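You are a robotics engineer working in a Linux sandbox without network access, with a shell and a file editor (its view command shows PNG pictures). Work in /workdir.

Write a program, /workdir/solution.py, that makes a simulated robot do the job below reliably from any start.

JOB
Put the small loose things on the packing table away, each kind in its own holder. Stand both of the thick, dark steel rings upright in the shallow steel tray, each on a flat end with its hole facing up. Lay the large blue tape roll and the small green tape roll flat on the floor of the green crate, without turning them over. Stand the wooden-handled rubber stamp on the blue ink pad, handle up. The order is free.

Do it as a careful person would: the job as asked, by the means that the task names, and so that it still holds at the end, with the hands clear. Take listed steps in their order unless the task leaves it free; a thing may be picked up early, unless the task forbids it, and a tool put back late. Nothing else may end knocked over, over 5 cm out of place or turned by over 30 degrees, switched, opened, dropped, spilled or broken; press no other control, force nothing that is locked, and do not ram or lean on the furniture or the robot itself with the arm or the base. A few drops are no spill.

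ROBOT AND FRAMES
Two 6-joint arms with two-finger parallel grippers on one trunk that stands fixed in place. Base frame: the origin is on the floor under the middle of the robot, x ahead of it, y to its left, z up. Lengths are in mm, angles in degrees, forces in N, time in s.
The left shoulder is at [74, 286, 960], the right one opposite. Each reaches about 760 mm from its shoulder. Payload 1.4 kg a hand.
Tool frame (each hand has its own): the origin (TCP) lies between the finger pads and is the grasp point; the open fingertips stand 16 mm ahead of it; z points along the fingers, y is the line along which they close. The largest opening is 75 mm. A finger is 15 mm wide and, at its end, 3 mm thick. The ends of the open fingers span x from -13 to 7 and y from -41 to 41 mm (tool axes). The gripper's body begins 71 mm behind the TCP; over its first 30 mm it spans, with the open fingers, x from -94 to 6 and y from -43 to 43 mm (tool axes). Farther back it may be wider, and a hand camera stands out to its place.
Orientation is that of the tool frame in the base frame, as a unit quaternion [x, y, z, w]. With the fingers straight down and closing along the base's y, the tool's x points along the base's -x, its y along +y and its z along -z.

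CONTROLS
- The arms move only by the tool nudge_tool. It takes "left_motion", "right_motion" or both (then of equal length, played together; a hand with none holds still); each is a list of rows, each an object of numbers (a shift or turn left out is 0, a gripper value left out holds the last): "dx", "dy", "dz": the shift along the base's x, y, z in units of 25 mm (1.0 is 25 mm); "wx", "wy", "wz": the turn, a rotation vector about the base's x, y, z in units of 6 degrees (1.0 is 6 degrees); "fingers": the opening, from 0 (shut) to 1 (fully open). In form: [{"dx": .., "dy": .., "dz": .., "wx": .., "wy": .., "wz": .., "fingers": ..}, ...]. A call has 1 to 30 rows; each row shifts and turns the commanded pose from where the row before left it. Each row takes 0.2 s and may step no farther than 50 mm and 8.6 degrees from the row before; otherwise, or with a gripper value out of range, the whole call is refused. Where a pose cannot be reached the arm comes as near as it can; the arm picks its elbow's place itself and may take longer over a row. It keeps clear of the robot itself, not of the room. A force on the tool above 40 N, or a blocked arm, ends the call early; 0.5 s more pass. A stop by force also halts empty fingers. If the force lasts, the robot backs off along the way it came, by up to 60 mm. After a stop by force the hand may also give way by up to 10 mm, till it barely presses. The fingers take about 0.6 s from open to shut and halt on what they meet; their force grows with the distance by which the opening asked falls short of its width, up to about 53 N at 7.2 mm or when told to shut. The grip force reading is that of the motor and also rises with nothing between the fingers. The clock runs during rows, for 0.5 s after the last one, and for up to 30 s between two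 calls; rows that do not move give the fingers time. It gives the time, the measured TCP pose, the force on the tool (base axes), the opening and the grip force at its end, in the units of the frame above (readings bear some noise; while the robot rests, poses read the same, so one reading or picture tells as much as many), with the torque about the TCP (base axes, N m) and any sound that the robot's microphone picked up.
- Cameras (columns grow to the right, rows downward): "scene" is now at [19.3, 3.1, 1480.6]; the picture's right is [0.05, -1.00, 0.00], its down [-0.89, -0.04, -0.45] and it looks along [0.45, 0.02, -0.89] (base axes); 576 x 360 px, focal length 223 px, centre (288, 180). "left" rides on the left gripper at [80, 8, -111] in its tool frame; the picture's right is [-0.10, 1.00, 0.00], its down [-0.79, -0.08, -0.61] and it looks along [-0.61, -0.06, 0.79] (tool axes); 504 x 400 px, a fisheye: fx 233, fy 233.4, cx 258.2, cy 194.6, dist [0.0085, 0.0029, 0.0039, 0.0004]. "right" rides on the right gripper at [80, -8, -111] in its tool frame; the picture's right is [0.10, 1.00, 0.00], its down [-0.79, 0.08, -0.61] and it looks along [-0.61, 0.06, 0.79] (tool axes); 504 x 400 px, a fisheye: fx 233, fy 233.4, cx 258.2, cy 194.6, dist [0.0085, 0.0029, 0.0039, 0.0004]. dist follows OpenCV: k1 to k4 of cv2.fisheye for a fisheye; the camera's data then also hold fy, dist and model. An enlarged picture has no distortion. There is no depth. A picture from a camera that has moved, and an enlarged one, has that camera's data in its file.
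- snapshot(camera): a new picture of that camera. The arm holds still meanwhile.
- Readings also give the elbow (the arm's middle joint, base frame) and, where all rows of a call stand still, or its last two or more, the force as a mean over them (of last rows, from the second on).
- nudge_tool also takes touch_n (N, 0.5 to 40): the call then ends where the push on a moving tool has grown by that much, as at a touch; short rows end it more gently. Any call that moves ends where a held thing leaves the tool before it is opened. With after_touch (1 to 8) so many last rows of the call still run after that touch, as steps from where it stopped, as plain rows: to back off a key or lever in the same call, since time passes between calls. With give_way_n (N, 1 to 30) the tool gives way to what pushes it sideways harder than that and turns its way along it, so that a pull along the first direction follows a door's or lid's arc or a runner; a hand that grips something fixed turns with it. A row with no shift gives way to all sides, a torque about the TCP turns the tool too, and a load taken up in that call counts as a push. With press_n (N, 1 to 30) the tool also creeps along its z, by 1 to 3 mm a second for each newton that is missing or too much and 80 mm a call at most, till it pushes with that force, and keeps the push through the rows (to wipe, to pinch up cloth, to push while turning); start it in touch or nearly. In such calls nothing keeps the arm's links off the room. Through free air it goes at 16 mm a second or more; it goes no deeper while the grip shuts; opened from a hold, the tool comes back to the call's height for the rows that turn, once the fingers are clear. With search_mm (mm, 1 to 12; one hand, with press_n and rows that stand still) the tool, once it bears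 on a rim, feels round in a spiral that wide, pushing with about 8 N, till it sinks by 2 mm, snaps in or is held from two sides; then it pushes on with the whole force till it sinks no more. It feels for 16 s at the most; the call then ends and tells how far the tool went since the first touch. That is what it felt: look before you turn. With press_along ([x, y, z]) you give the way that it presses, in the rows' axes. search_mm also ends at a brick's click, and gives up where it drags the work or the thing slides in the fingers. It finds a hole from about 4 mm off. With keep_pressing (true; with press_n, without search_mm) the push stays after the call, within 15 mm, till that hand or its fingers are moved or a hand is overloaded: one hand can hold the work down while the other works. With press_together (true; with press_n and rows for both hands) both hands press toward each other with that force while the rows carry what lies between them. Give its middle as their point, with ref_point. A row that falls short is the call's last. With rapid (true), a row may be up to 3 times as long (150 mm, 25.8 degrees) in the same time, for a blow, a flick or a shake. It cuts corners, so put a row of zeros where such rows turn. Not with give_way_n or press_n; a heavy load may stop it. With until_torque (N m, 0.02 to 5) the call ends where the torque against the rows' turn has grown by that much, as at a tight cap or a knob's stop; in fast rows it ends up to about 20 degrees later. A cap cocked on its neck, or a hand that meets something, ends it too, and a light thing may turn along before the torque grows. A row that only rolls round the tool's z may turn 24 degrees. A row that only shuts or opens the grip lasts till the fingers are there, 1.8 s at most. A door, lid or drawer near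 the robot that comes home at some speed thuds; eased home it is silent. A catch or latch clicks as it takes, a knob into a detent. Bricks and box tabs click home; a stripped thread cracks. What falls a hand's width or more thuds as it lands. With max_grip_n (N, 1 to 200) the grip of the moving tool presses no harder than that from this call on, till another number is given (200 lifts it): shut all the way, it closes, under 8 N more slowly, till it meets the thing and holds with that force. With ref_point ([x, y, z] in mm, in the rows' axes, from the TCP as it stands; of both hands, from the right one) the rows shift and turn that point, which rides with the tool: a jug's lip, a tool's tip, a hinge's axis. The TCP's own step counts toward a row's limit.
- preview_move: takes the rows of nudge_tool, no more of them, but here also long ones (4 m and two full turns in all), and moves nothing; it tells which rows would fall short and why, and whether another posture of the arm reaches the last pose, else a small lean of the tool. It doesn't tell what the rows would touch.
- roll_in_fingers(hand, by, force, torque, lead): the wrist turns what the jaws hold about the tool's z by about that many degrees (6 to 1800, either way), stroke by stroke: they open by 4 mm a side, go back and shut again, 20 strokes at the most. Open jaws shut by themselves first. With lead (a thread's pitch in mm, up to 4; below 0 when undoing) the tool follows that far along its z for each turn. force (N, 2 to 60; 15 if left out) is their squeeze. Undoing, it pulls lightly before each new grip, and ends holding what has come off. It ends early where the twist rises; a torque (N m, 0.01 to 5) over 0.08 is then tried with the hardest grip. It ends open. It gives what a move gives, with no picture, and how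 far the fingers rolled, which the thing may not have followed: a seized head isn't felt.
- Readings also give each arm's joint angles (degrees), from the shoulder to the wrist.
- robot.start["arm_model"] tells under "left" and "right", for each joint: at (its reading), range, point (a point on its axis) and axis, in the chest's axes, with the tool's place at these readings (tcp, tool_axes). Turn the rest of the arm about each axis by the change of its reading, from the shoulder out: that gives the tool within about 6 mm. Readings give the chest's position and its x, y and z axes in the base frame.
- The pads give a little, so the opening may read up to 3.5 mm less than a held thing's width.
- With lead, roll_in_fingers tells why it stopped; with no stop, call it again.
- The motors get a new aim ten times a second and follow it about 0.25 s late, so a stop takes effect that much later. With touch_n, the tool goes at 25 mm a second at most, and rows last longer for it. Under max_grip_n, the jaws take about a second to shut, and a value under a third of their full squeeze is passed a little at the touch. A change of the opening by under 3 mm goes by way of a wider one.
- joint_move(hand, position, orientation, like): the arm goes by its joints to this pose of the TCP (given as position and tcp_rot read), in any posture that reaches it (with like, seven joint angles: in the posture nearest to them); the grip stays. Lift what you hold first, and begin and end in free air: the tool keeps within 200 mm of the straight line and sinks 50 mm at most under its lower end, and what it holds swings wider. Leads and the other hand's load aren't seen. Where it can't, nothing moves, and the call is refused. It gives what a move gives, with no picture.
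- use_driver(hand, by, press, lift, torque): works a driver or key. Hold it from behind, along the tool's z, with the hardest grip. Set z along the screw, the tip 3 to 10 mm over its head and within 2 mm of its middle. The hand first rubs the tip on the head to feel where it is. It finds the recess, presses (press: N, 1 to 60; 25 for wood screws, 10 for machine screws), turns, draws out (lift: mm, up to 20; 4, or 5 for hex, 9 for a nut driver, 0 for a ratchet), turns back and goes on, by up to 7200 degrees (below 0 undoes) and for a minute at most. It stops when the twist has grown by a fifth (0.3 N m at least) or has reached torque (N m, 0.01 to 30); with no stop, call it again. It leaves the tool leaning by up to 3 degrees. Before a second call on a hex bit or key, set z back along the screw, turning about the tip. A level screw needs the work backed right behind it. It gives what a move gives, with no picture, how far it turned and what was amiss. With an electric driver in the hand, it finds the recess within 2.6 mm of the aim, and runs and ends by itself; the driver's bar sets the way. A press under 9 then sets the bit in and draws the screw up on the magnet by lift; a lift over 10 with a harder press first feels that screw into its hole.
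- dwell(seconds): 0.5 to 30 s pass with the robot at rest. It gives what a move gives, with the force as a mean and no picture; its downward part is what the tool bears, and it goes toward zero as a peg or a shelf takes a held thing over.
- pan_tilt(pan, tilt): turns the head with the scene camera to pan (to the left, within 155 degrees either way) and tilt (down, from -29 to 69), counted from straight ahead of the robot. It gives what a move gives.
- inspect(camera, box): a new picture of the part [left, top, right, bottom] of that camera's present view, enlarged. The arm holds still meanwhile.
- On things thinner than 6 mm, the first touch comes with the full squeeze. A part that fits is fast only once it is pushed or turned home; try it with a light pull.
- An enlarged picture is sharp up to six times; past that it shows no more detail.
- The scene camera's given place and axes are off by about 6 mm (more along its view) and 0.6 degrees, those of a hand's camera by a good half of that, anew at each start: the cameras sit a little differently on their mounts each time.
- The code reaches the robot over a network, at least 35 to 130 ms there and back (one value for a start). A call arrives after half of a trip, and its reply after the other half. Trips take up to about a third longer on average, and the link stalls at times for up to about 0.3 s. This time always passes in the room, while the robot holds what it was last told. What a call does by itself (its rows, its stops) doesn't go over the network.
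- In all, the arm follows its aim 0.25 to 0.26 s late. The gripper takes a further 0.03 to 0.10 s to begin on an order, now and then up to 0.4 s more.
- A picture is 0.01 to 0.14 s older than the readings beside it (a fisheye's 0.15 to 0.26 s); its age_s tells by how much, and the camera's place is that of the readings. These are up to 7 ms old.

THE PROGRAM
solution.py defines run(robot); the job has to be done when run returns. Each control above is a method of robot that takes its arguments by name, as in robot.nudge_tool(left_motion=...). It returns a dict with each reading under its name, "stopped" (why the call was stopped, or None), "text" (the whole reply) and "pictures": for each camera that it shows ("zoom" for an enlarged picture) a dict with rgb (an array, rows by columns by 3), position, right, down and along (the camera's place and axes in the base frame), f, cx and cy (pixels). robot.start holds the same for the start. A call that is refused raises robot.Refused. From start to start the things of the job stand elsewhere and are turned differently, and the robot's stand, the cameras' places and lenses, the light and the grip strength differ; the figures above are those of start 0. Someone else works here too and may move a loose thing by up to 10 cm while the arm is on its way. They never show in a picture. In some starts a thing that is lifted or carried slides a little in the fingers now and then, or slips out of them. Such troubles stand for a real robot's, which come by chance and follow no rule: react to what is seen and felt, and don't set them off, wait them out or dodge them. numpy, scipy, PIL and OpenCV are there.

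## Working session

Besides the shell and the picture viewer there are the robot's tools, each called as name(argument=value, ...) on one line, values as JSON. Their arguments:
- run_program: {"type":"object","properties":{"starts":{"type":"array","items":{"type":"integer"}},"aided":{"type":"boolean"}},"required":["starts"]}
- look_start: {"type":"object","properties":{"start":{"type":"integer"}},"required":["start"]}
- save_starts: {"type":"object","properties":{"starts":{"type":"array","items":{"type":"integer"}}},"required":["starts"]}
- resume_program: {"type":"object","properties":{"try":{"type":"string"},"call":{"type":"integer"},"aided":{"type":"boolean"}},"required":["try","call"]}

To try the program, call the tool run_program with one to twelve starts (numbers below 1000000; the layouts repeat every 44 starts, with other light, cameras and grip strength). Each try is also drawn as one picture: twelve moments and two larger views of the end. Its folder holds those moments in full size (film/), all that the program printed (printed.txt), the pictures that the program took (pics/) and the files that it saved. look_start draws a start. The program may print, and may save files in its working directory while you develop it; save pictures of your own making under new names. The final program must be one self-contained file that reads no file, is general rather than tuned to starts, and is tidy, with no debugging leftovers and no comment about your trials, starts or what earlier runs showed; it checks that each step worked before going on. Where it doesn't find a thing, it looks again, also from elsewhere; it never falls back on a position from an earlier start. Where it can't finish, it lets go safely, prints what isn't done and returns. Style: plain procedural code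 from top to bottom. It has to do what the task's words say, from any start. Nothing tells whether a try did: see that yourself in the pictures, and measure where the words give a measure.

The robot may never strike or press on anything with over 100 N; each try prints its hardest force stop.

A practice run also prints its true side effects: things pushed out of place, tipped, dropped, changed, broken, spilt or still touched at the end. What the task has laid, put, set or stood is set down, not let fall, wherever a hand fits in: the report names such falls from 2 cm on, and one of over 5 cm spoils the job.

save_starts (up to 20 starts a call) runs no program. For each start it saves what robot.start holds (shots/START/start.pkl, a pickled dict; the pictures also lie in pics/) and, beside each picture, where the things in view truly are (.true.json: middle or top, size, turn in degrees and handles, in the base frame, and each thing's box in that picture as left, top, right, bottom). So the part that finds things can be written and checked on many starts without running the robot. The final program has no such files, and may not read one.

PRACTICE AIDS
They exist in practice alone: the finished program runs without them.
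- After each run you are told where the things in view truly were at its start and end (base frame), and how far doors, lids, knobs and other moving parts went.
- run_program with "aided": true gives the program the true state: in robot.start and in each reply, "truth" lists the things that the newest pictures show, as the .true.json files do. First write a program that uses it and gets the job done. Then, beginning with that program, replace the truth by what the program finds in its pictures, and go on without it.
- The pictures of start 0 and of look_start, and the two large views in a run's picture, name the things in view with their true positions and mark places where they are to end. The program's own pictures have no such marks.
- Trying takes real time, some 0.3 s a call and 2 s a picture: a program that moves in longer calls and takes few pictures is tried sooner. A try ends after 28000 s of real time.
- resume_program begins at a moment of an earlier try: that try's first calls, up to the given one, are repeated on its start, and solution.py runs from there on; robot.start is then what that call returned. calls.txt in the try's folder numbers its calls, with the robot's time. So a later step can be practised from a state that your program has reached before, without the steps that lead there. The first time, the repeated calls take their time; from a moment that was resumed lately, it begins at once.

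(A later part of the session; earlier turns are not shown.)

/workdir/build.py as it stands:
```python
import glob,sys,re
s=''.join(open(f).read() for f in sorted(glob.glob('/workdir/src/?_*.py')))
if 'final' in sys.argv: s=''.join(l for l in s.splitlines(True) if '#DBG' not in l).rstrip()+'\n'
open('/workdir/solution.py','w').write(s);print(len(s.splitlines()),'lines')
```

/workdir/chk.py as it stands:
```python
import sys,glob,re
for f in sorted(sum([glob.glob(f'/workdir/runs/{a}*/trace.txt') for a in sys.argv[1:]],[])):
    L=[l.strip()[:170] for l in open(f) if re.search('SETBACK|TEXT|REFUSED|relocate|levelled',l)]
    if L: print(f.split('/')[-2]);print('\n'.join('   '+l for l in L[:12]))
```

run_program(starts=[766906,725201,521170,91189,513051,847246,49714,440968,524172,806624,405124,700460])

```text
start 766906: the program ran to its end; ended at 383 s after 193 calls; force stops 0; side effects: none; picture: runs/029_start766906/film.png
truly, at the start (base frame, mm): steel bush middle [503.0, -350.0, 765.0], turned 171.0 degrees; steel bush middle [374.0, -98.0, 765.0], turned -88.0 degrees; masking tape middle [396.0, 5.0, 762.0], turned -6.0 degrees; bright green crate top [727.0, -46.0, 759.0], turned 178.0 degrees; insulating tape middle [409.0, 162.0, 759.0], turned 110.0 degrees; rubber stamp middle [431.0, 364.0, 789.0], turned 139.0 degrees; ink pad middle [685.0, 252.0, 758.0], turned -65.0 degrees
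truly, at the end (base frame, mm): steel bush middle [648.0, -348.0, 769.0], turned -162.0 degrees; steel tray top [691.0, -332.0, 753.0], turned 17.0 degrees; steel bush middle [706.0, -328.0, 769.0], turned -132.0 degrees; masking tape middle [759.0, -39.0, 771.0], turned 126.0 degrees; bright green crate top [725.0, -41.0, 759.0], turned 179.0 degrees; rubber stamp middle [655.0, 234.0, 803.0], turned 115.0 degrees; ink pad top [652.0, 236.0, 764.0], turned -65.0 degrees
Everything is put away.

start 725201: the program ran to its end; ended at 240 s after 129 calls; force stops 0; side effects: none; picture: runs/029_start725201/film.png
truly, at the start (base frame, mm): steel bush middle [334.0, -339.0, 765.0], turned -13.0 degrees; steel bush middle [337.0, -253.0, 765.0], turned -25.0 degrees; masking tape middle [340.0, -81.0, 762.0], turned 9.0 degrees; insulating tape middle [338.0, 46.0, 759.0], turned -123.0 degrees; rubber stamp middle [373.0, 286.0, 789.0], turned 80.0 degrees; ink pad top [481.0, 158.0, 764.0], turned -105.0 degrees; ink pad middle [516.0, 149.0, 758.0], turned -105.0 degrees; bright green crate middle [570.0, -86.0, 815.0], turned -90.0 degrees; steel tray middle [576.0, -376.0, 762.0], turned 40.0 degrees
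truly, at the end (base frame, mm): steel bush middle [601.0, -357.0, 769.0], turned 36.0 degrees; steel tray top [576.0, -376.0, 753.0], turned 40.0 degrees; steel bush middle [540.0, -408.0, 769.0], turned -28.0 degrees; masking tape middle [551.0, -152.0, 771.0], turned -18.0 degrees; insulating tape middle [573.0, -18.0, 768.0], turned -94.0 degrees; rubber stamp middle [482.0, 157.0, 803.0], turned 75.0 degrees; ink pad top [481.0, 158.0, 764.0], turned -105.0 degrees
Everything is put away.

start 521170: the program ran to its end; ended at 324 s after 162 calls; force stops 0; side effects: none; picture: runs/029_start521170/film.png
truly, at the start (base frame, mm): steel bush middle [323.0, -270.0, 765.0], turned 172.0 degrees; steel tray top [517.0, -259.0, 753.0], turned -12.0 degrees; steel bush middle [441.0, -123.0, 765.0], turned 8.0 degrees; masking tape middle [312.0, -62.0, 762.0], turned 75.0 degrees; insulating tape middle [370.0, 96.0, 759.0], turned 83.0 degrees; rubber stamp middle [285.0, 218.0, 789.0], turned 122.0 degrees; ink pad top [429.0, 254.0, 764.0], turned -22.0 degrees; steel tray middle [517.0, -259.0, 762.0], turned -12.0 degrees; ink pad middle [442.0, 288.0, 758.0], turned -22.0 degrees; bright green crate middle [597.0, 22.0, 815.0], turned 95.0 degrees
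truly, at the end (base frame, mm): steel bush middle [563.0, -270.0, 769.0], turned 159.0 degrees; steel tray top [517.0, -259.0, 753.0], turned -12.0 degrees; steel bush middle [477.0, -253.0, 769.0], turned -144.0 degrees; masking tape middle [576.0, 75.0, 771.0], turned 73.0 degrees; bright green crate top [591.0, 18.0, 759.0], turned 95.0 degrees; insulating tape middle [601.0, -29.0, 768.0], turned 47.0 degrees; rubber stamp middle [431.0, 255.0, 803.0], turned 159.0 degrees; ink pad top [429.0, 254.0, 764.0], turned -22.0 degrees
Everything is put away.

start 91189: the program ran to its end; ended at 350 s after 176 calls; force stops 0; side effects: none; picture: runs/029_start91189/film.png
truly, at the start (base frame, mm): steel bush middle [404.0, -346.0, 765.0], turned -132.0 degrees; steel tray top [644.0, -392.0, 753.0], turned 149.0 degrees; steel bush middle [341.0, -155.0, 765.0], turned 119.0 degrees; masking tape middle [426.0, -50.0, 762.0], turned -180.0 degrees; insulating tape middle [406.0, 174.0, 759.0], turned 6.0 degrees; rubber stamp middle [390.0, 320.0, 789.0], turned -31.0 degrees; ink pad top [590.0, 184.0, 764.0], turned 33.0 degrees; ink pad middle [570.0, 214.0, 758.0], turned 33.0 degrees; bright green crate middle [616.0, -50.0, 815.0], turned -90.0 degrees; steel tray middle [644.0, -392.0, 762.0], turned 149.0 degrees
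truly, at the end (base frame, mm): steel bush middle [606.0, -367.0, 769.0], turned -153.0 degrees; steel tray top [644.0, -392.0, 753.0], turned 149.0 degrees; steel bush middle [669.0, -407.0, 769.0], turned 17.0 degrees; masking tape middle [616.0, -101.0, 771.0], turned -76.0 degrees; insulating tape middle [615.0, 14.0, 768.0], turned 45.0 degrees; rubber stamp middle [594.0, 182.0, 803.0], turned 32.0 degrees; ink pad top [590.0, 184.0, 764.0], turned 33.0 degrees
Everything is put away.

start 513051: the program ran to its end; ended at 270 s after 139 calls; force stops 0; side effects: none; picture: runs/029_start513051/film.png
truly, at the start (base frame, mm): steel bush middle [330.0, -207.0, 765.0], turned -78.0 degrees; steel tray top [639.0, -218.0, 753.0], turned -145.0 degrees; steel bush middle [435.0, -100.0, 765.0], turned 76.0 degrees; masking tape middle [348.0, 20.0, 762.0], turned -11.0 degrees; bright green crate top [616.0, 71.0, 759.0], turned 174.0 degrees; insulating tape middle [364.0, 152.0, 759.0], turned -16.0 degrees; rubber stamp middle [391.0, 243.0, 789.0], turned 67.0 degrees; ink pad top [562.0, 332.0, 764.0], turned 176.0 degrees; bright green crate middle [616.0, 71.0, 815.0], turned 174.0 degrees; ink pad middle [559.0, 296.0, 758.0], turned 176.0 degrees; steel tray middle [639.0, -218.0, 762.0], turned -145.0 degrees
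truly, at the end (base frame, mm): steel bush middle [664.0, -202.0, 769.0], turned -124.0 degrees; steel tray top [639.0, -218.0, 753.0], turned -145.0 degrees; steel bush middle [601.0, -246.0, 769.0], turned 58.0 degrees; masking tape middle [680.0, 50.0, 771.0], turned 20.0 degrees; bright green crate top [617.0, 76.0, 759.0], turned 174.0 degrees; rubber stamp middle [566.0, 330.0, 803.0], turned -5.0 degrees; ink pad top [562.0, 332.0, 764.0], turned 176.0 degrees
Everything is put away.

start 847246: the program ran to its end; ended at 355 s after 188 calls; force stops 0; side effects: none; picture: runs/029_start847246/film.png
truly, at the start (base frame, mm): steel bush middle [460.0, -388.0, 765.0], turned 146.0 degrees; steel tray top [609.0, -266.0, 753.0], turned 178.0 degrees; steel bush middle [349.0, -288.0, 765.0], turned -110.0 degrees; masking tape middle [431.0, -97.0, 762.0], turned -79.0 degrees; insulating tape middle [352.0, 46.0, 759.0], turned 60.0 degrees; rubber stamp middle [434.0, 143.0, 789.0], turned 27.0 degrees; ink pad top [537.0, 332.0, 764.0], turned 148.0 degrees; ink pad middle [518.0, 301.0, 758.0], turned 148.0 degrees
truly, at the end (base frame, mm): steel bush middle [563.0, -264.0, 769.0], turned 155.0 degrees; steel tray top [609.0, -266.0, 753.0], turned 178.0 degrees; steel bush middle [638.0, -268.0, 769.0], turned -70.0 degrees; masking tape middle [716.0, -3.0, 771.0], turned 43.0 degrees; bright green crate top [683.0, 2.0, 759.0], turned 169.0 degrees; rubber stamp middle [540.0, 332.0, 803.0], turned -32.0 degrees; ink pad top [537.0, 332.0, 764.0], turned 148.0 degrees
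Everything is put away.

start 49714: the program ran to its end; ended at 351 s after 180 calls; force stops 0; side effects: none; picture: runs/029_start49714/film.png
truly, at the start (base frame, mm): steel bush middle [334.0, -221.0, 765.0], turned -169.0 degrees; steel tray top [530.0, -251.0, 753.0], turned 180.0 degrees; steel bush middle [319.0, -109.0, 765.0], turned -132.0 degrees; masking tape middle [366.0, 7.0, 762.0], turned -75.0 degrees; bright green crate top [675.0, 5.0, 759.0], turned 24.0 degrees; insulating tape middle [358.0, 122.0, 759.0], turned -89.0 degrees; rubber stamp middle [339.0, 222.0, 789.0], turned 105.0 degrees; ink pad top [479.0, 229.0, 764.0], turned -4.0 degrees; ink pad middle [482.0, 265.0, 758.0], turned -4.0 degrees; steel tray middle [530.0, -251.0, 762.0], turned 180.0 degrees
truly, at the end (base frame, mm): steel bush middle [483.0, -253.0, 769.0], turned 171.0 degrees; steel tray top [530.0, -251.0, 753.0], turned 180.0 degrees; steel bush middle [578.0, -252.0, 769.0], turned -168.0 degrees; masking tape middle [713.0, -11.0, 771.0], turned -79.0 degrees; bright green crate top [671.0, -2.0, 759.0], turned 23.0 degrees; insulating tape middle [593.0, -37.0, 768.0], turned -144.0 degrees; rubber stamp middle [480.0, 230.0, 803.0], turned 176.0 degrees; ink pad top [479.0, 229.0, 764.0], turned -4.0 degrees
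Everything is put away.

start 440968: the program ran to its end; ended at 389 s after 205 calls; force stops 0; side effects: none; picture: runs/029_start440968/film.png
truly, at the start (base frame, mm): steel bush middle [554.0, -372.0, 765.0], turned -2.0 degrees; steel tray top [669.0, -397.0, 753.0], turned 96.0 degrees; steel bush middle [424.0, -326.0, 765.0], turned 70.0 degrees; masking tape middle [428.0, -163.0, 762.0], turned -69.0 degrees; bright green crate top [686.0, -141.0, 759.0], turned 168.0 degrees; insulating tape middle [390.0, -43.0, 759.0], turned 171.0 degrees; rubber stamp middle [386.0, 107.0, 789.0], turned -153.0 degrees; ink pad top [686.0, 195.0, 764.0], turned 65.0 degrees
truly, at the end (base frame, mm): steel bush middle [652.0, -369.0, 769.0], turned 4.0 degrees; steel tray top [669.0, -397.0, 753.0], turned 96.0 degrees; steel bush middle [658.0, -446.0, 769.0], turned 77.0 degrees; masking tape middle [714.0, -140.0, 771.0], turned 56.0 degrees; bright green crate top [682.0, -136.0, 759.0], turned 169.0 degrees; insulating tape middle [595.0, -116.0, 768.0], turned 6.0 degrees; rubber stamp middle [686.0, 195.0, 803.0], turned -115.0 degrees; ink pad top [686.0, 195.0, 764.0], turned 65.0 degrees
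Everything is put away.

start 524172: the program ran to its end; ended at 403 s after 209 calls; force stops 0; side effects: none; picture: runs/029_start524172/film.png
truly, at the start (base frame, mm): steel bush middle [554.0, -372.0, 765.0], turned -2.0 degrees; steel tray top [669.0, -397.0, 753.0], turned 96.0 degrees; steel bush middle [424.0, -326.0, 765.0], turned 70.0 degrees; masking tape middle [428.0, -163.0, 762.0], turned -69.0 degrees; bright green crate top [686.0, -141.0, 759.0], turned 168.0 degrees; insulating tape middle [390.0, -43.0, 759.0], turned 171.0 degrees; rubber stamp middle [386.0, 107.0, 789.0], turned -153.0 degrees; ink pad top [686.0, 195.0, 764.0], turned 65.0 degrees
truly, at the end (base frame, mm): steel bush middle [683.0, -428.0, 769.0], turned -25.0 degrees; steel tray top [669.0, -397.0, 753.0], turned 96.0 degrees; steel bush middle [649.0, -371.0, 769.0], turned 75.0 degrees; masking tape middle [717.0, -141.0, 771.0], turned 54.0 degrees; bright green crate top [684.0, -135.0, 759.0], turned 169.0 degrees; insulating tape middle [598.0, -117.0, 768.0], turned 20.0 degrees; rubber stamp middle [686.0, 196.0, 803.0], turned -115.0 degrees; ink pad top [686.0, 195.0, 764.0], turned 65.0 degrees
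Everything is put away.

start 806624: the program ran to its end; ended at 415 s after 214 calls; force stops 0; side effects: none; picture: runs/029_start806624/film.png
truly, at the start (base frame, mm): steel bush middle [477.0, -257.0, 765.0], turned 91.0 degrees; steel tray top [693.0, -338.0, 753.0], turned -111.0 degrees; steel bush middle [348.0, -159.0, 765.0], turned -46.0 degrees; masking tape middle [392.0, 46.0, 762.0], turned -31.0 degrees; bright green crate top [679.0, -41.0, 759.0], turned -180.0 degrees; insulating tape middle [538.0, 162.0, 759.0], turned -131.0 degrees; rubber stamp middle [468.0, 275.0, 789.0], turned -30.0 degrees; bright green crate middle [679.0, -41.0, 815.0], turned -180.0 degrees; ink pad middle [711.0, 263.0, 758.0], turned -162.0 degrees
truly, at the end (base frame, mm): steel bush middle [671.0, -364.0, 769.0], turned 71.0 degrees; steel tray top [693.0, -338.0, 753.0], turned -111.0 degrees; steel bush middle [693.0, -294.0, 769.0], turned -35.0 degrees; masking tape middle [728.0, -65.0, 771.0], turned -80.0 degrees; bright green crate top [679.0, -45.0, 759.0], turned -180.0 degrees; insulating tape middle [588.0, -46.0, 768.0], turned 78.0 degrees; rubber stamp middle [706.0, 295.0, 803.0], turned 18.0 degrees; ink pad top [700.0, 297.0, 764.0], turned -162.0 degrees
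Everything is put away.

start 405124: the program ran to its end; ended at 402 s after 217 calls; force stops 0; side effects: none; picture: runs/029_start405124/film.png
truly, at the start (base frame, mm): steel bush middle [477.0, -257.0, 765.0], turned 91.0 degrees; steel tray top [693.0, -338.0, 753.0], turned -111.0 degrees; steel bush middle [348.0, -159.0, 765.0], turned -46.0 degrees; masking tape middle [392.0, 46.0, 762.0], turned -31.0 degrees; bright green crate top [679.0, -41.0, 759.0], turned -180.0 degrees; insulating tape middle [538.0, 162.0, 759.0], turned -131.0 degrees; rubber stamp middle [468.0, 275.0, 789.0], turned -30.0 degrees; ink pad top [700.0, 297.0, 764.0], turned -162.0 degrees; bright green crate middle [679.0, -41.0, 815.0], turned -180.0 degrees; steel tray middle [693.0, -338.0, 762.0], turned -111.0 degrees
truly, at the end (base frame, mm): steel bush middle [669.0, -362.0, 769.0], turned 72.0 degrees; steel tray top [693.0, -338.0, 753.0], turned -111.0 degrees; steel bush middle [694.0, -292.0, 769.0], turned -33.0 degrees; masking tape middle [715.0, -35.0, 771.0], turned -48.0 degrees; bright green crate top [683.0, -35.0, 759.0], turned 180.0 degrees; rubber stamp middle [702.0, 298.0, 803.0], turned 18.0 degrees; ink pad top [700.0, 297.0, 764.0], turned -162.0 degrees
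Everything is put away.

start 700460: the program ran to its end; ended at 276 s after 136 calls; force stops 0; side effects: none; picture: runs/029_start700460/film.png
truly, at the start (base frame, mm): steel bush middle [445.0, -128.0, 765.0], turned -54.0 degrees; steel tray top [601.0, -180.0, 753.0], turned -82.0 degrees; steel bush middle [323.0, -119.0, 765.0], turned -95.0 degrees; masking tape middle [334.0, 114.0, 762.0], turned -5.0 degrees; bright green crate top [594.0, 53.0, 759.0], turned 1.0 degrees; insulating tape middle [335.0, 256.0, 759.0], turned -62.0 degrees; rubber stamp middle [307.0, 418.0, 789.0], turned 104.0 degrees; ink pad top [641.0, 315.0, 764.0], turned -161.0 degrees; bright green crate middle [594.0, 53.0, 815.0], turned 1.0 degrees; steel tray middle [601.0, -180.0, 762.0], turned -82.0 degrees; ink pad middle [652.0, 281.0, 758.0], turned -161.0 degrees
truly, at the end (base frame, mm): steel bush middle [615.0, -222.0, 769.0], turned -155.0 degrees; steel tray top [601.0, -180.0, 753.0], turned -82.0 degrees; steel bush middle [585.0, -153.0, 769.0], turned -108.0 degrees; masking tape middle [532.0, 34.0, 771.0], turned 18.0 degrees; bright green crate top [594.0, 53.0, 759.0], turned 1.0 degrees; insulating tape middle [639.0, 53.0, 768.0], turned 9.0 degrees; rubber stamp middle [647.0, 316.0, 803.0], turned 20.0 degrees; ink pad top [641.0, 315.0, 764.0], turned -161.0 degrees
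Everything is put away.
```

```bash
cd /workdir; python3 chk.py 029 | cut -c1-200; rm -rf src_v3; cp -r src src_v3
```

```text
029_start524172
   307.6 levelled 7.85 12.85
   318.2 levelled 7.81 12.34
```

run_program(starts=[423869,490521,257774,837417,16919,684059,788844,361663,470097,394830,667689,416649])

```text
start 423869: the program ran to its end; ended at 344 s after 177 calls; force stops 0; side effects: none; picture: runs/030_start423869/film.png
truly, at the start (base frame, mm): steel bush middle [326.0, -405.0, 765.0], turned -149.0 degrees; steel tray top [522.0, -391.0, 753.0], turned 174.0 degrees; steel bush middle [332.0, -293.0, 765.0], turned -13.0 degrees; masking tape middle [372.0, -185.0, 762.0], turned -173.0 degrees; bright green crate top [698.0, -156.0, 759.0], turned 17.0 degrees; insulating tape middle [332.0, -16.0, 759.0], turned 61.0 degrees; rubber stamp middle [381.0, 129.0, 789.0], turned 64.0 degrees; ink pad top [519.0, 223.0, 764.0], turned 170.0 degrees; steel tray middle [522.0, -391.0, 762.0], turned 174.0 degrees; ink pad middle [512.0, 188.0, 758.0], turned 170.0 degrees; bright green crate middle [698.0, -156.0, 815.0], turned 17.0 degrees
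truly, at the end (base frame, mm): steel bush middle [571.0, -396.0, 769.0], turned -132.0 degrees; steel tray top [522.0, -391.0, 753.0], turned 174.0 degrees; steel bush middle [499.0, -391.0, 769.0], turned -46.0 degrees; masking tape middle [631.0, -156.0, 771.0], turned -151.0 degrees; bright green crate top [698.0, -156.0, 759.0], turned 17.0 degrees; insulating tape middle [764.0, -137.0, 768.0], turned 122.0 degrees; rubber stamp middle [520.0, 225.0, 803.0], turned 169.0 degrees; ink pad top [519.0, 223.0, 764.0], turned 170.0 degrees
Everything is put away.

start 490521: the program ran to its end; ended at 418 s after 205 calls; force stops 0; side effects: none; picture: runs/030_start490521/film.png
truly, at the start (base frame, mm): steel bush middle [419.0, -415.0, 765.0], turned -27.0 degrees; steel bush middle [401.0, -278.0, 765.0], turned 42.0 degrees; masking tape middle [398.0, -121.0, 762.0], turned 153.0 degrees; insulating tape middle [420.0, 94.0, 759.0], turned -51.0 degrees; rubber stamp middle [387.0, 278.0, 789.0], turned 54.0 degrees; bright green crate middle [620.0, -93.0, 815.0], turned -90.0 degrees; steel tray middle [645.0, -363.0, 762.0], turned -93.0 degrees
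truly, at the end (base frame, mm): steel bush middle [631.0, -333.0, 769.0], turned -10.0 degrees; steel tray top [645.0, -363.0, 753.0], turned -93.0 degrees; steel bush middle [655.0, -413.0, 769.0], turned -1.0 degrees; masking tape middle [616.0, -36.0, 771.0], turned 72.0 degrees; insulating tape middle [616.0, -156.0, 768.0], turned 179.0 degrees; rubber stamp middle [728.0, 218.0, 803.0], turned 111.0 degrees; ink pad top [732.0, 216.0, 764.0], turned 112.0 degrees
Everything is put away.

start 257774: the program ran to its end; ended at 250 s after 130 calls; force stops 0; side effects: none; picture: runs/030_start257774/film.png
truly, at the start (base frame, mm): steel bush middle [298.0, -387.0, 765.0], turned -58.0 degrees; steel tray top [487.0, -431.0, 753.0], turned -13.0 degrees; steel bush middle [309.0, -307.0, 765.0], turned 175.0 degrees; masking tape middle [284.0, -182.0, 762.0], turned 97.0 degrees; bright green crate top [588.0, -154.0, 759.0], turned 105.0 degrees; insulating tape middle [289.0, 10.0, 759.0], turned 118.0 degrees; rubber stamp middle [292.0, 192.0, 789.0], turned 97.0 degrees; ink pad top [575.0, 125.0, 764.0], turned 45.0 degrees; steel tray middle [487.0, -431.0, 762.0], turned -13.0 degrees; bright green crate middle [588.0, -154.0, 815.0], turned 105.0 degrees; ink pad middle [549.0, 151.0, 758.0], turned 45.0 degrees
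truly, at the end (base frame, mm): steel bush middle [448.0, -423.0, 769.0], turned -35.0 degrees; steel tray top [487.0, -431.0, 753.0], turned -13.0 degrees; steel bush middle [533.0, -443.0, 769.0], turned 161.0 degrees; masking tape middle [625.0, -215.0, 771.0], turned 160.0 degrees; bright green crate top [588.0, -154.0, 759.0], turned 105.0 degrees; insulating tape middle [575.0, -89.0, 768.0], turned 153.0 degrees; rubber stamp middle [577.0, 126.0, 803.0], turned 45.0 degrees; ink pad top [575.0, 125.0, 764.0], turned 45.0 degrees; steel tray middle [487.0, -431.0, 762.0], turned -13.0 degrees
Everything is put away.

start 837417: the program ran to its end; ended at 411 s after 206 calls; force stops 0; side effects: none; picture: runs/030_start837417/film.png
truly, at the start (base frame, mm): steel bush middle [419.0, -415.0, 765.0], turned -27.0 degrees; steel tray top [645.0, -363.0, 753.0], turned -93.0 degrees; steel bush middle [401.0, -278.0, 765.0], turned 42.0 degrees; masking tape middle [398.0, -121.0, 762.0], turned 153.0 degrees; insulating tape middle [420.0, 94.0, 759.0], turned -51.0 degrees; rubber stamp middle [387.0, 278.0, 789.0], turned 54.0 degrees; bright green crate middle [620.0, -93.0, 815.0], turned -90.0 degrees; steel tray middle [645.0, -363.0, 762.0], turned -93.0 degrees
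truly, at the end (base frame, mm): steel bush middle [630.0, -332.0, 769.0], turned -10.0 degrees; steel tray top [645.0, -363.0, 753.0], turned -93.0 degrees; steel bush middle [653.0, -409.0, 769.0], turned -31.0 degrees; masking tape middle [615.0, -36.0, 771.0], turned 75.0 degrees; insulating tape middle [619.0, -154.0, 768.0], turned 179.0 degrees; rubber stamp middle [728.0, 217.0, 803.0], turned 111.0 degrees; ink pad top [732.0, 216.0, 764.0], turned 112.0 degrees
Everything is put away.

start 16919: the program ran to its end; ended at 277 s after 138 calls; force stops 0; side effects: none; picture: runs/030_start16919/film.png
truly, at the start (base frame, mm): steel bush middle [365.0, -263.0, 765.0], turned 57.0 degrees; steel tray top [635.0, -246.0, 753.0], turned 37.0 degrees; steel bush middle [347.0, -94.0, 765.0], turned 127.0 degrees; masking tape middle [372.0, 67.0, 762.0], turned 27.0 degrees; insulating tape middle [357.0, 220.0, 759.0], turned -38.0 degrees; rubber stamp middle [408.0, 314.0, 789.0], turned -39.0 degrees; bright green crate middle [570.0, 82.0, 815.0], turned -90.0 degrees; ink pad middle [562.0, 339.0, 758.0], turned 107.0 degrees; steel tray middle [635.0, -246.0, 762.0], turned 37.0 degrees
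truly, at the end (base frame, mm): steel bush middle [609.0, -267.0, 769.0], turned 85.0 degrees; steel tray top [635.0, -246.0, 753.0], turned 37.0 degrees; steel bush middle [661.0, -229.0, 769.0], turned 134.0 degrees; masking tape middle [552.0, 148.0, 771.0], turned 57.0 degrees; bright green crate top [570.0, 82.0, 759.0], turned -90.0 degrees; insulating tape middle [576.0, 37.0, 768.0], turned -68.0 degrees; rubber stamp middle [599.0, 351.0, 803.0], turned -72.0 degrees; ink pad top [597.0, 349.0, 764.0], turned 107.0 degrees
Everything is put away.

start 684059: the program ran to its end; ended at 427 s after 210 calls; force stops 0; side effects: none; picture: runs/030_start684059/film.png
truly, at the start (base frame, mm): steel bush middle [401.0, -420.0, 765.0], turned -32.0 degrees; steel tray top [580.0, -428.0, 753.0], turned -180.0 degrees; steel bush middle [400.0, -303.0, 765.0], turned 30.0 degrees; masking tape middle [416.0, -111.0, 762.0], turned -16.0 degrees; bright green crate top [667.0, -216.0, 759.0], turned 11.0 degrees; insulating tape middle [368.0, 55.0, 759.0], turned -180.0 degrees; rubber stamp middle [471.0, 42.0, 789.0], turned 151.0 degrees; ink pad top [654.0, 114.0, 764.0], turned -11.0 degrees; steel tray middle [580.0, -428.0, 762.0], turned -180.0 degrees; bright green crate middle [667.0, -216.0, 815.0], turned 11.0 degrees; ink pad middle [661.0, 150.0, 758.0], turned -11.0 degrees
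truly, at the end (base frame, mm): steel bush middle [533.0, -428.0, 769.0], turned -13.0 degrees; steel tray top [580.0, -428.0, 753.0], turned -180.0 degrees; steel bush middle [610.0, -429.0, 769.0], turned 23.0 degrees; masking tape middle [728.0, -178.0, 771.0], turned -50.0 degrees; bright green crate top [666.0, -212.0, 759.0], turned 12.0 degrees; insulating tape middle [602.0, -225.0, 768.0], turned 86.0 degrees; rubber stamp middle [657.0, 113.0, 803.0], turned 169.0 degrees; ink pad top [654.0, 114.0, 764.0], turned -11.0 degrees
Setback: the blue tape roll has been moved
Everything is put away.

start 788844: the program ran to its end; ended at 333 s after 162 calls; force stops 0; side effects: none; picture: runs/030_start788844/film.png
truly, at the start (base frame, mm): steel bush middle [352.0, -138.0, 765.0], turned -19.0 degrees; steel tray top [539.0, -251.0, 753.0], turned -77.0 degrees; steel bush middle [449.0, -41.0, 765.0], turned -71.0 degrees; masking tape middle [344.0, 33.0, 762.0], turned 179.0 degrees; insulating tape middle [342.0, 180.0, 759.0], turned -87.0 degrees; rubber stamp middle [492.0, 305.0, 789.0], turned -58.0 degrees; ink pad top [634.0, 299.0, 764.0], turned -2.0 degrees; steel tray middle [539.0, -251.0, 762.0], turned -77.0 degrees; bright green crate middle [602.0, 53.0, 815.0], turned -88.0 degrees
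truly, at the end (base frame, mm): steel bush middle [534.0, -225.0, 769.0], turned -97.0 degrees; steel tray top [539.0, -251.0, 753.0], turned -77.0 degrees; steel bush middle [560.0, -277.0, 769.0], turned -64.0 degrees; masking tape middle [592.0, 110.0, 771.0], turned -154.0 degrees; bright green crate top [599.0, 49.0, 759.0], turned -88.0 degrees; insulating tape middle [607.0, 3.0, 768.0], turned -175.0 degrees; rubber stamp middle [638.0, 298.0, 803.0], turned -2.0 degrees; ink pad top [634.0, 299.0, 764.0], turned -2.0 degrees
Everything is put away.

start 361663: the program ran to its end; ended at 299 s after 157 calls; force stops 0; side effects: none; picture: runs/030_start361663/film.png
truly, at the start (base frame, mm): steel bush middle [295.0, -380.0, 765.0], turned 179.0 degrees; steel tray top [452.0, -373.0, 753.0], turned 95.0 degrees; steel bush middle [329.0, -297.0, 765.0], turned -122.0 degrees; masking tape middle [314.0, -150.0, 762.0], turned -99.0 degrees; insulating tape middle [352.0, -6.0, 759.0], turned -10.0 degrees; rubber stamp middle [303.0, 191.0, 789.0], turned -114.0 degrees; ink pad top [465.0, 299.0, 764.0], turned -172.0 degrees; steel tray middle [452.0, -373.0, 762.0], turned 95.0 degrees; bright green crate middle [655.0, -66.0, 815.0], turned -111.0 degrees; ink pad middle [470.0, 263.0, 758.0], turned -172.0 degrees
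truly, at the end (base frame, mm): steel bush middle [456.0, -423.0, 769.0], turned 116.0 degrees; steel tray top [452.0, -373.0, 753.0], turned 95.0 degrees; steel bush middle [469.0, -343.0, 769.0], turned -128.0 degrees; masking tape middle [667.0, -40.0, 771.0], turned 101.0 degrees; insulating tape middle [619.0, -153.0, 768.0], turned 8.0 degrees; rubber stamp middle [468.0, 297.0, 803.0], turned -172.0 degrees; ink pad top [465.0, 299.0, 764.0], turned -172.0 degrees; steel tray middle [452.0, -373.0, 762.0], turned 95.0 degrees
Everything is put away.

start 470097: the program ran to its end; ended at 400 s after 213 calls; force stops 0; side effects: none; picture: runs/030_start470097/film.png
truly, at the start (base frame, mm): steel bush middle [404.0, -412.0, 765.0], turned 154.0 degrees; steel bush middle [382.0, -316.0, 765.0], turned 172.0 degrees; masking tape middle [393.0, -176.0, 762.0], turned 8.0 degrees; bright green crate top [670.0, -95.0, 759.0], turned 173.0 degrees; insulating tape middle [393.0, -28.0, 759.0], turned -6.0 degrees; rubber stamp middle [466.0, 45.0, 789.0], turned 72.0 degrees; ink pad top [675.0, 210.0, 764.0], turned 73.0 degrees; steel tray middle [608.0, -397.0, 762.0], turned 4.0 degrees; bright green crate middle [670.0, -95.0, 815.0], turned 173.0 degrees
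truly, at the end (base frame, mm): steel bush middle [562.0, -401.0, 769.0], turned 177.0 degrees; steel tray top [608.0, -397.0, 753.0], turned 4.0 degrees; steel bush middle [637.0, -396.0, 769.0], turned 175.0 degrees; masking tape middle [700.0, -107.0, 771.0], turned 136.0 degrees; bright green crate top [664.0, -100.0, 759.0], turned 173.0 degrees; rubber stamp middle [672.0, 213.0, 803.0], turned 72.0 degrees; ink pad top [675.0, 210.0, 764.0], turned 73.0 degrees
Everything is put away.

start 394830: the program ran to its end; ended at 382 s after 192 calls; force stops 0; side effects: none; picture: runs/030_start394830/film.png
truly, at the start (base frame, mm): steel bush middle [475.0, -326.0, 765.0], turned 24.0 degrees; steel tray top [625.0, -273.0, 753.0], turned 77.0 degrees; steel bush middle [415.0, -135.0, 765.0], turned -6.0 degrees; masking tape middle [451.0, 6.0, 762.0], turned 174.0 degrees; insulating tape middle [477.0, 262.0, 759.0], turned -113.0 degrees; rubber stamp middle [446.0, 399.0, 789.0], turned 30.0 degrees; ink pad top [587.0, 314.0, 764.0], turned -113.0 degrees; ink pad middle [620.0, 300.0, 758.0], turned -113.0 degrees; bright green crate middle [631.0, 50.0, 815.0], turned -90.0 degrees; steel tray middle [625.0, -273.0, 762.0], turned 77.0 degrees
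truly, at the end (base frame, mm): steel bush middle [604.0, -300.0, 769.0], turned 21.0 degrees; steel tray top [625.0, -273.0, 753.0], turned 77.0 degrees; steel bush middle [640.0, -227.0, 769.0], turned 14.0 degrees; masking tape middle [607.0, 114.0, 771.0], turned -154.0 degrees; bright green crate top [624.0, 48.0, 759.0], turned -91.0 degrees; insulating tape middle [623.0, -21.0, 768.0], turned -122.0 degrees; rubber stamp middle [592.0, 314.0, 803.0], turned 67.0 degrees; ink pad top [587.0, 314.0, 764.0], turned -113.0 degrees
Everything is put away.

start 667689: the program ran to its end; ended at 434 s after 208 calls; force stops 0; side effects: none; picture: runs/030_start667689/film.png
truly, at the start (base frame, mm): steel bush middle [534.0, -211.0, 765.0], turned -149.0 degrees; steel tray top [718.0, -292.0, 753.0], turned 105.0 degrees; steel bush middle [397.0, -174.0, 765.0], turned -145.0 degrees; masking tape middle [513.0, -21.0, 762.0], turned 6.0 degrees; bright green crate top [756.0, -36.0, 759.0], turned -173.0 degrees; insulating tape middle [527.0, 166.0, 759.0], turned 14.0 degrees; rubber stamp middle [456.0, 253.0, 789.0], turned 116.0 degrees; ink pad top [668.0, 240.0, 764.0], turned -77.0 degrees
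truly, at the end (base frame, mm): steel bush middle [714.0, -326.0, 769.0], turned -142.0 degrees; steel tray top [718.0, -292.0, 753.0], turned 105.0 degrees; steel bush middle [689.0, -253.0, 769.0], turned -130.0 degrees; masking tape middle [684.0, -24.0, 771.0], turned 9.0 degrees; bright green crate top [752.0, -35.0, 759.0], turned -172.0 degrees; insulating tape middle [797.0, -29.0, 768.0], turned 30.0 degrees; rubber stamp middle [669.0, 241.0, 803.0], turned 103.0 degrees; ink pad top [668.0, 240.0, 764.0], turned -77.0 degrees
Setback: the blue tape roll has been moved
Everything is put away.

start 416649: the program ran to its end; ended at 379 s after 194 calls; force stops 0; side effects: none; picture: runs/030_start416649/film.png
truly, at the start (base frame, mm): steel bush middle [320.0, -310.0, 765.0], turned 83.0 degrees; steel tray top [609.0, -315.0, 753.0], turned 117.0 degrees; steel bush middle [317.0, -174.0, 765.0], turned -98.0 degrees; masking tape middle [358.0, 18.0, 762.0], turned 78.0 degrees; bright green crate top [643.0, -7.0, 759.0], turned -38.0 degrees; insulating tape middle [373.0, 226.0, 759.0], turned -75.0 degrees; rubber stamp middle [425.0, 320.0, 789.0], turned 114.0 degrees; ink pad top [575.0, 270.0, 764.0], turned -48.0 degrees; ink pad middle [602.0, 294.0, 758.0], turned -48.0 degrees; steel tray middle [609.0, -315.0, 762.0], turned 117.0 degrees; bright green crate middle [643.0, -7.0, 815.0], turned -38.0 degrees
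truly, at the end (base frame, mm): steel bush middle [623.0, -341.0, 769.0], turned -160.0 degrees; steel tray top [609.0, -315.0, 753.0], turned 117.0 degrees; steel bush middle [590.0, -274.0, 769.0], turned 169.0 degrees; masking tape middle [578.0, 18.0, 771.0], turned -101.0 degrees; bright green crate top [640.0, -9.0, 759.0], turned -38.0 degrees; insulating tape middle [695.0, -52.0, 768.0], turned -82.0 degrees; rubber stamp middle [578.0, 271.0, 803.0], turned 132.0 degrees; ink pad top [575.0, 270.0, 764.0], turned -48.0 degrees
Everything is put away.
```

```bash
cd /workdir && OMP_NUM_THREADS=1 python3 chk.py 030 2>&1 | tail -40; python3 build.py final; wc -l solution.py; awk 'length>100' solution.py | head; grep -n "DBG\|pickle\|FREE\|overlay\|record(\|log(\|truth\|open(" solution.py | head
```

```text
030_start257774
   175.9 levelled 7.5 5.36
   183.5 levelled 7.71 5.55
030_start394830
   287.5 levelled 7.36 9.01
030_start667689
   191.9 relocate blue [508.9 -21.3 750. ] 0.86 0.04 (array([482. ,  66.9, 750.1]), np.float64(0.99))
   191.9 SETBACK the blue tape roll has been moved
   310.4 levelled 5.1 13.62
   317.7 levelled 5.04 12.66
030_start684059
   285.8 relocate blue [509.2  27.  750. ] 0.83 0.0 (array([536. ,  72.9, 750. ]), np.float64(0.97))
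   285.8 SETBACK the blue tape roll has been moved
1583 lines
1583 solution.py
```

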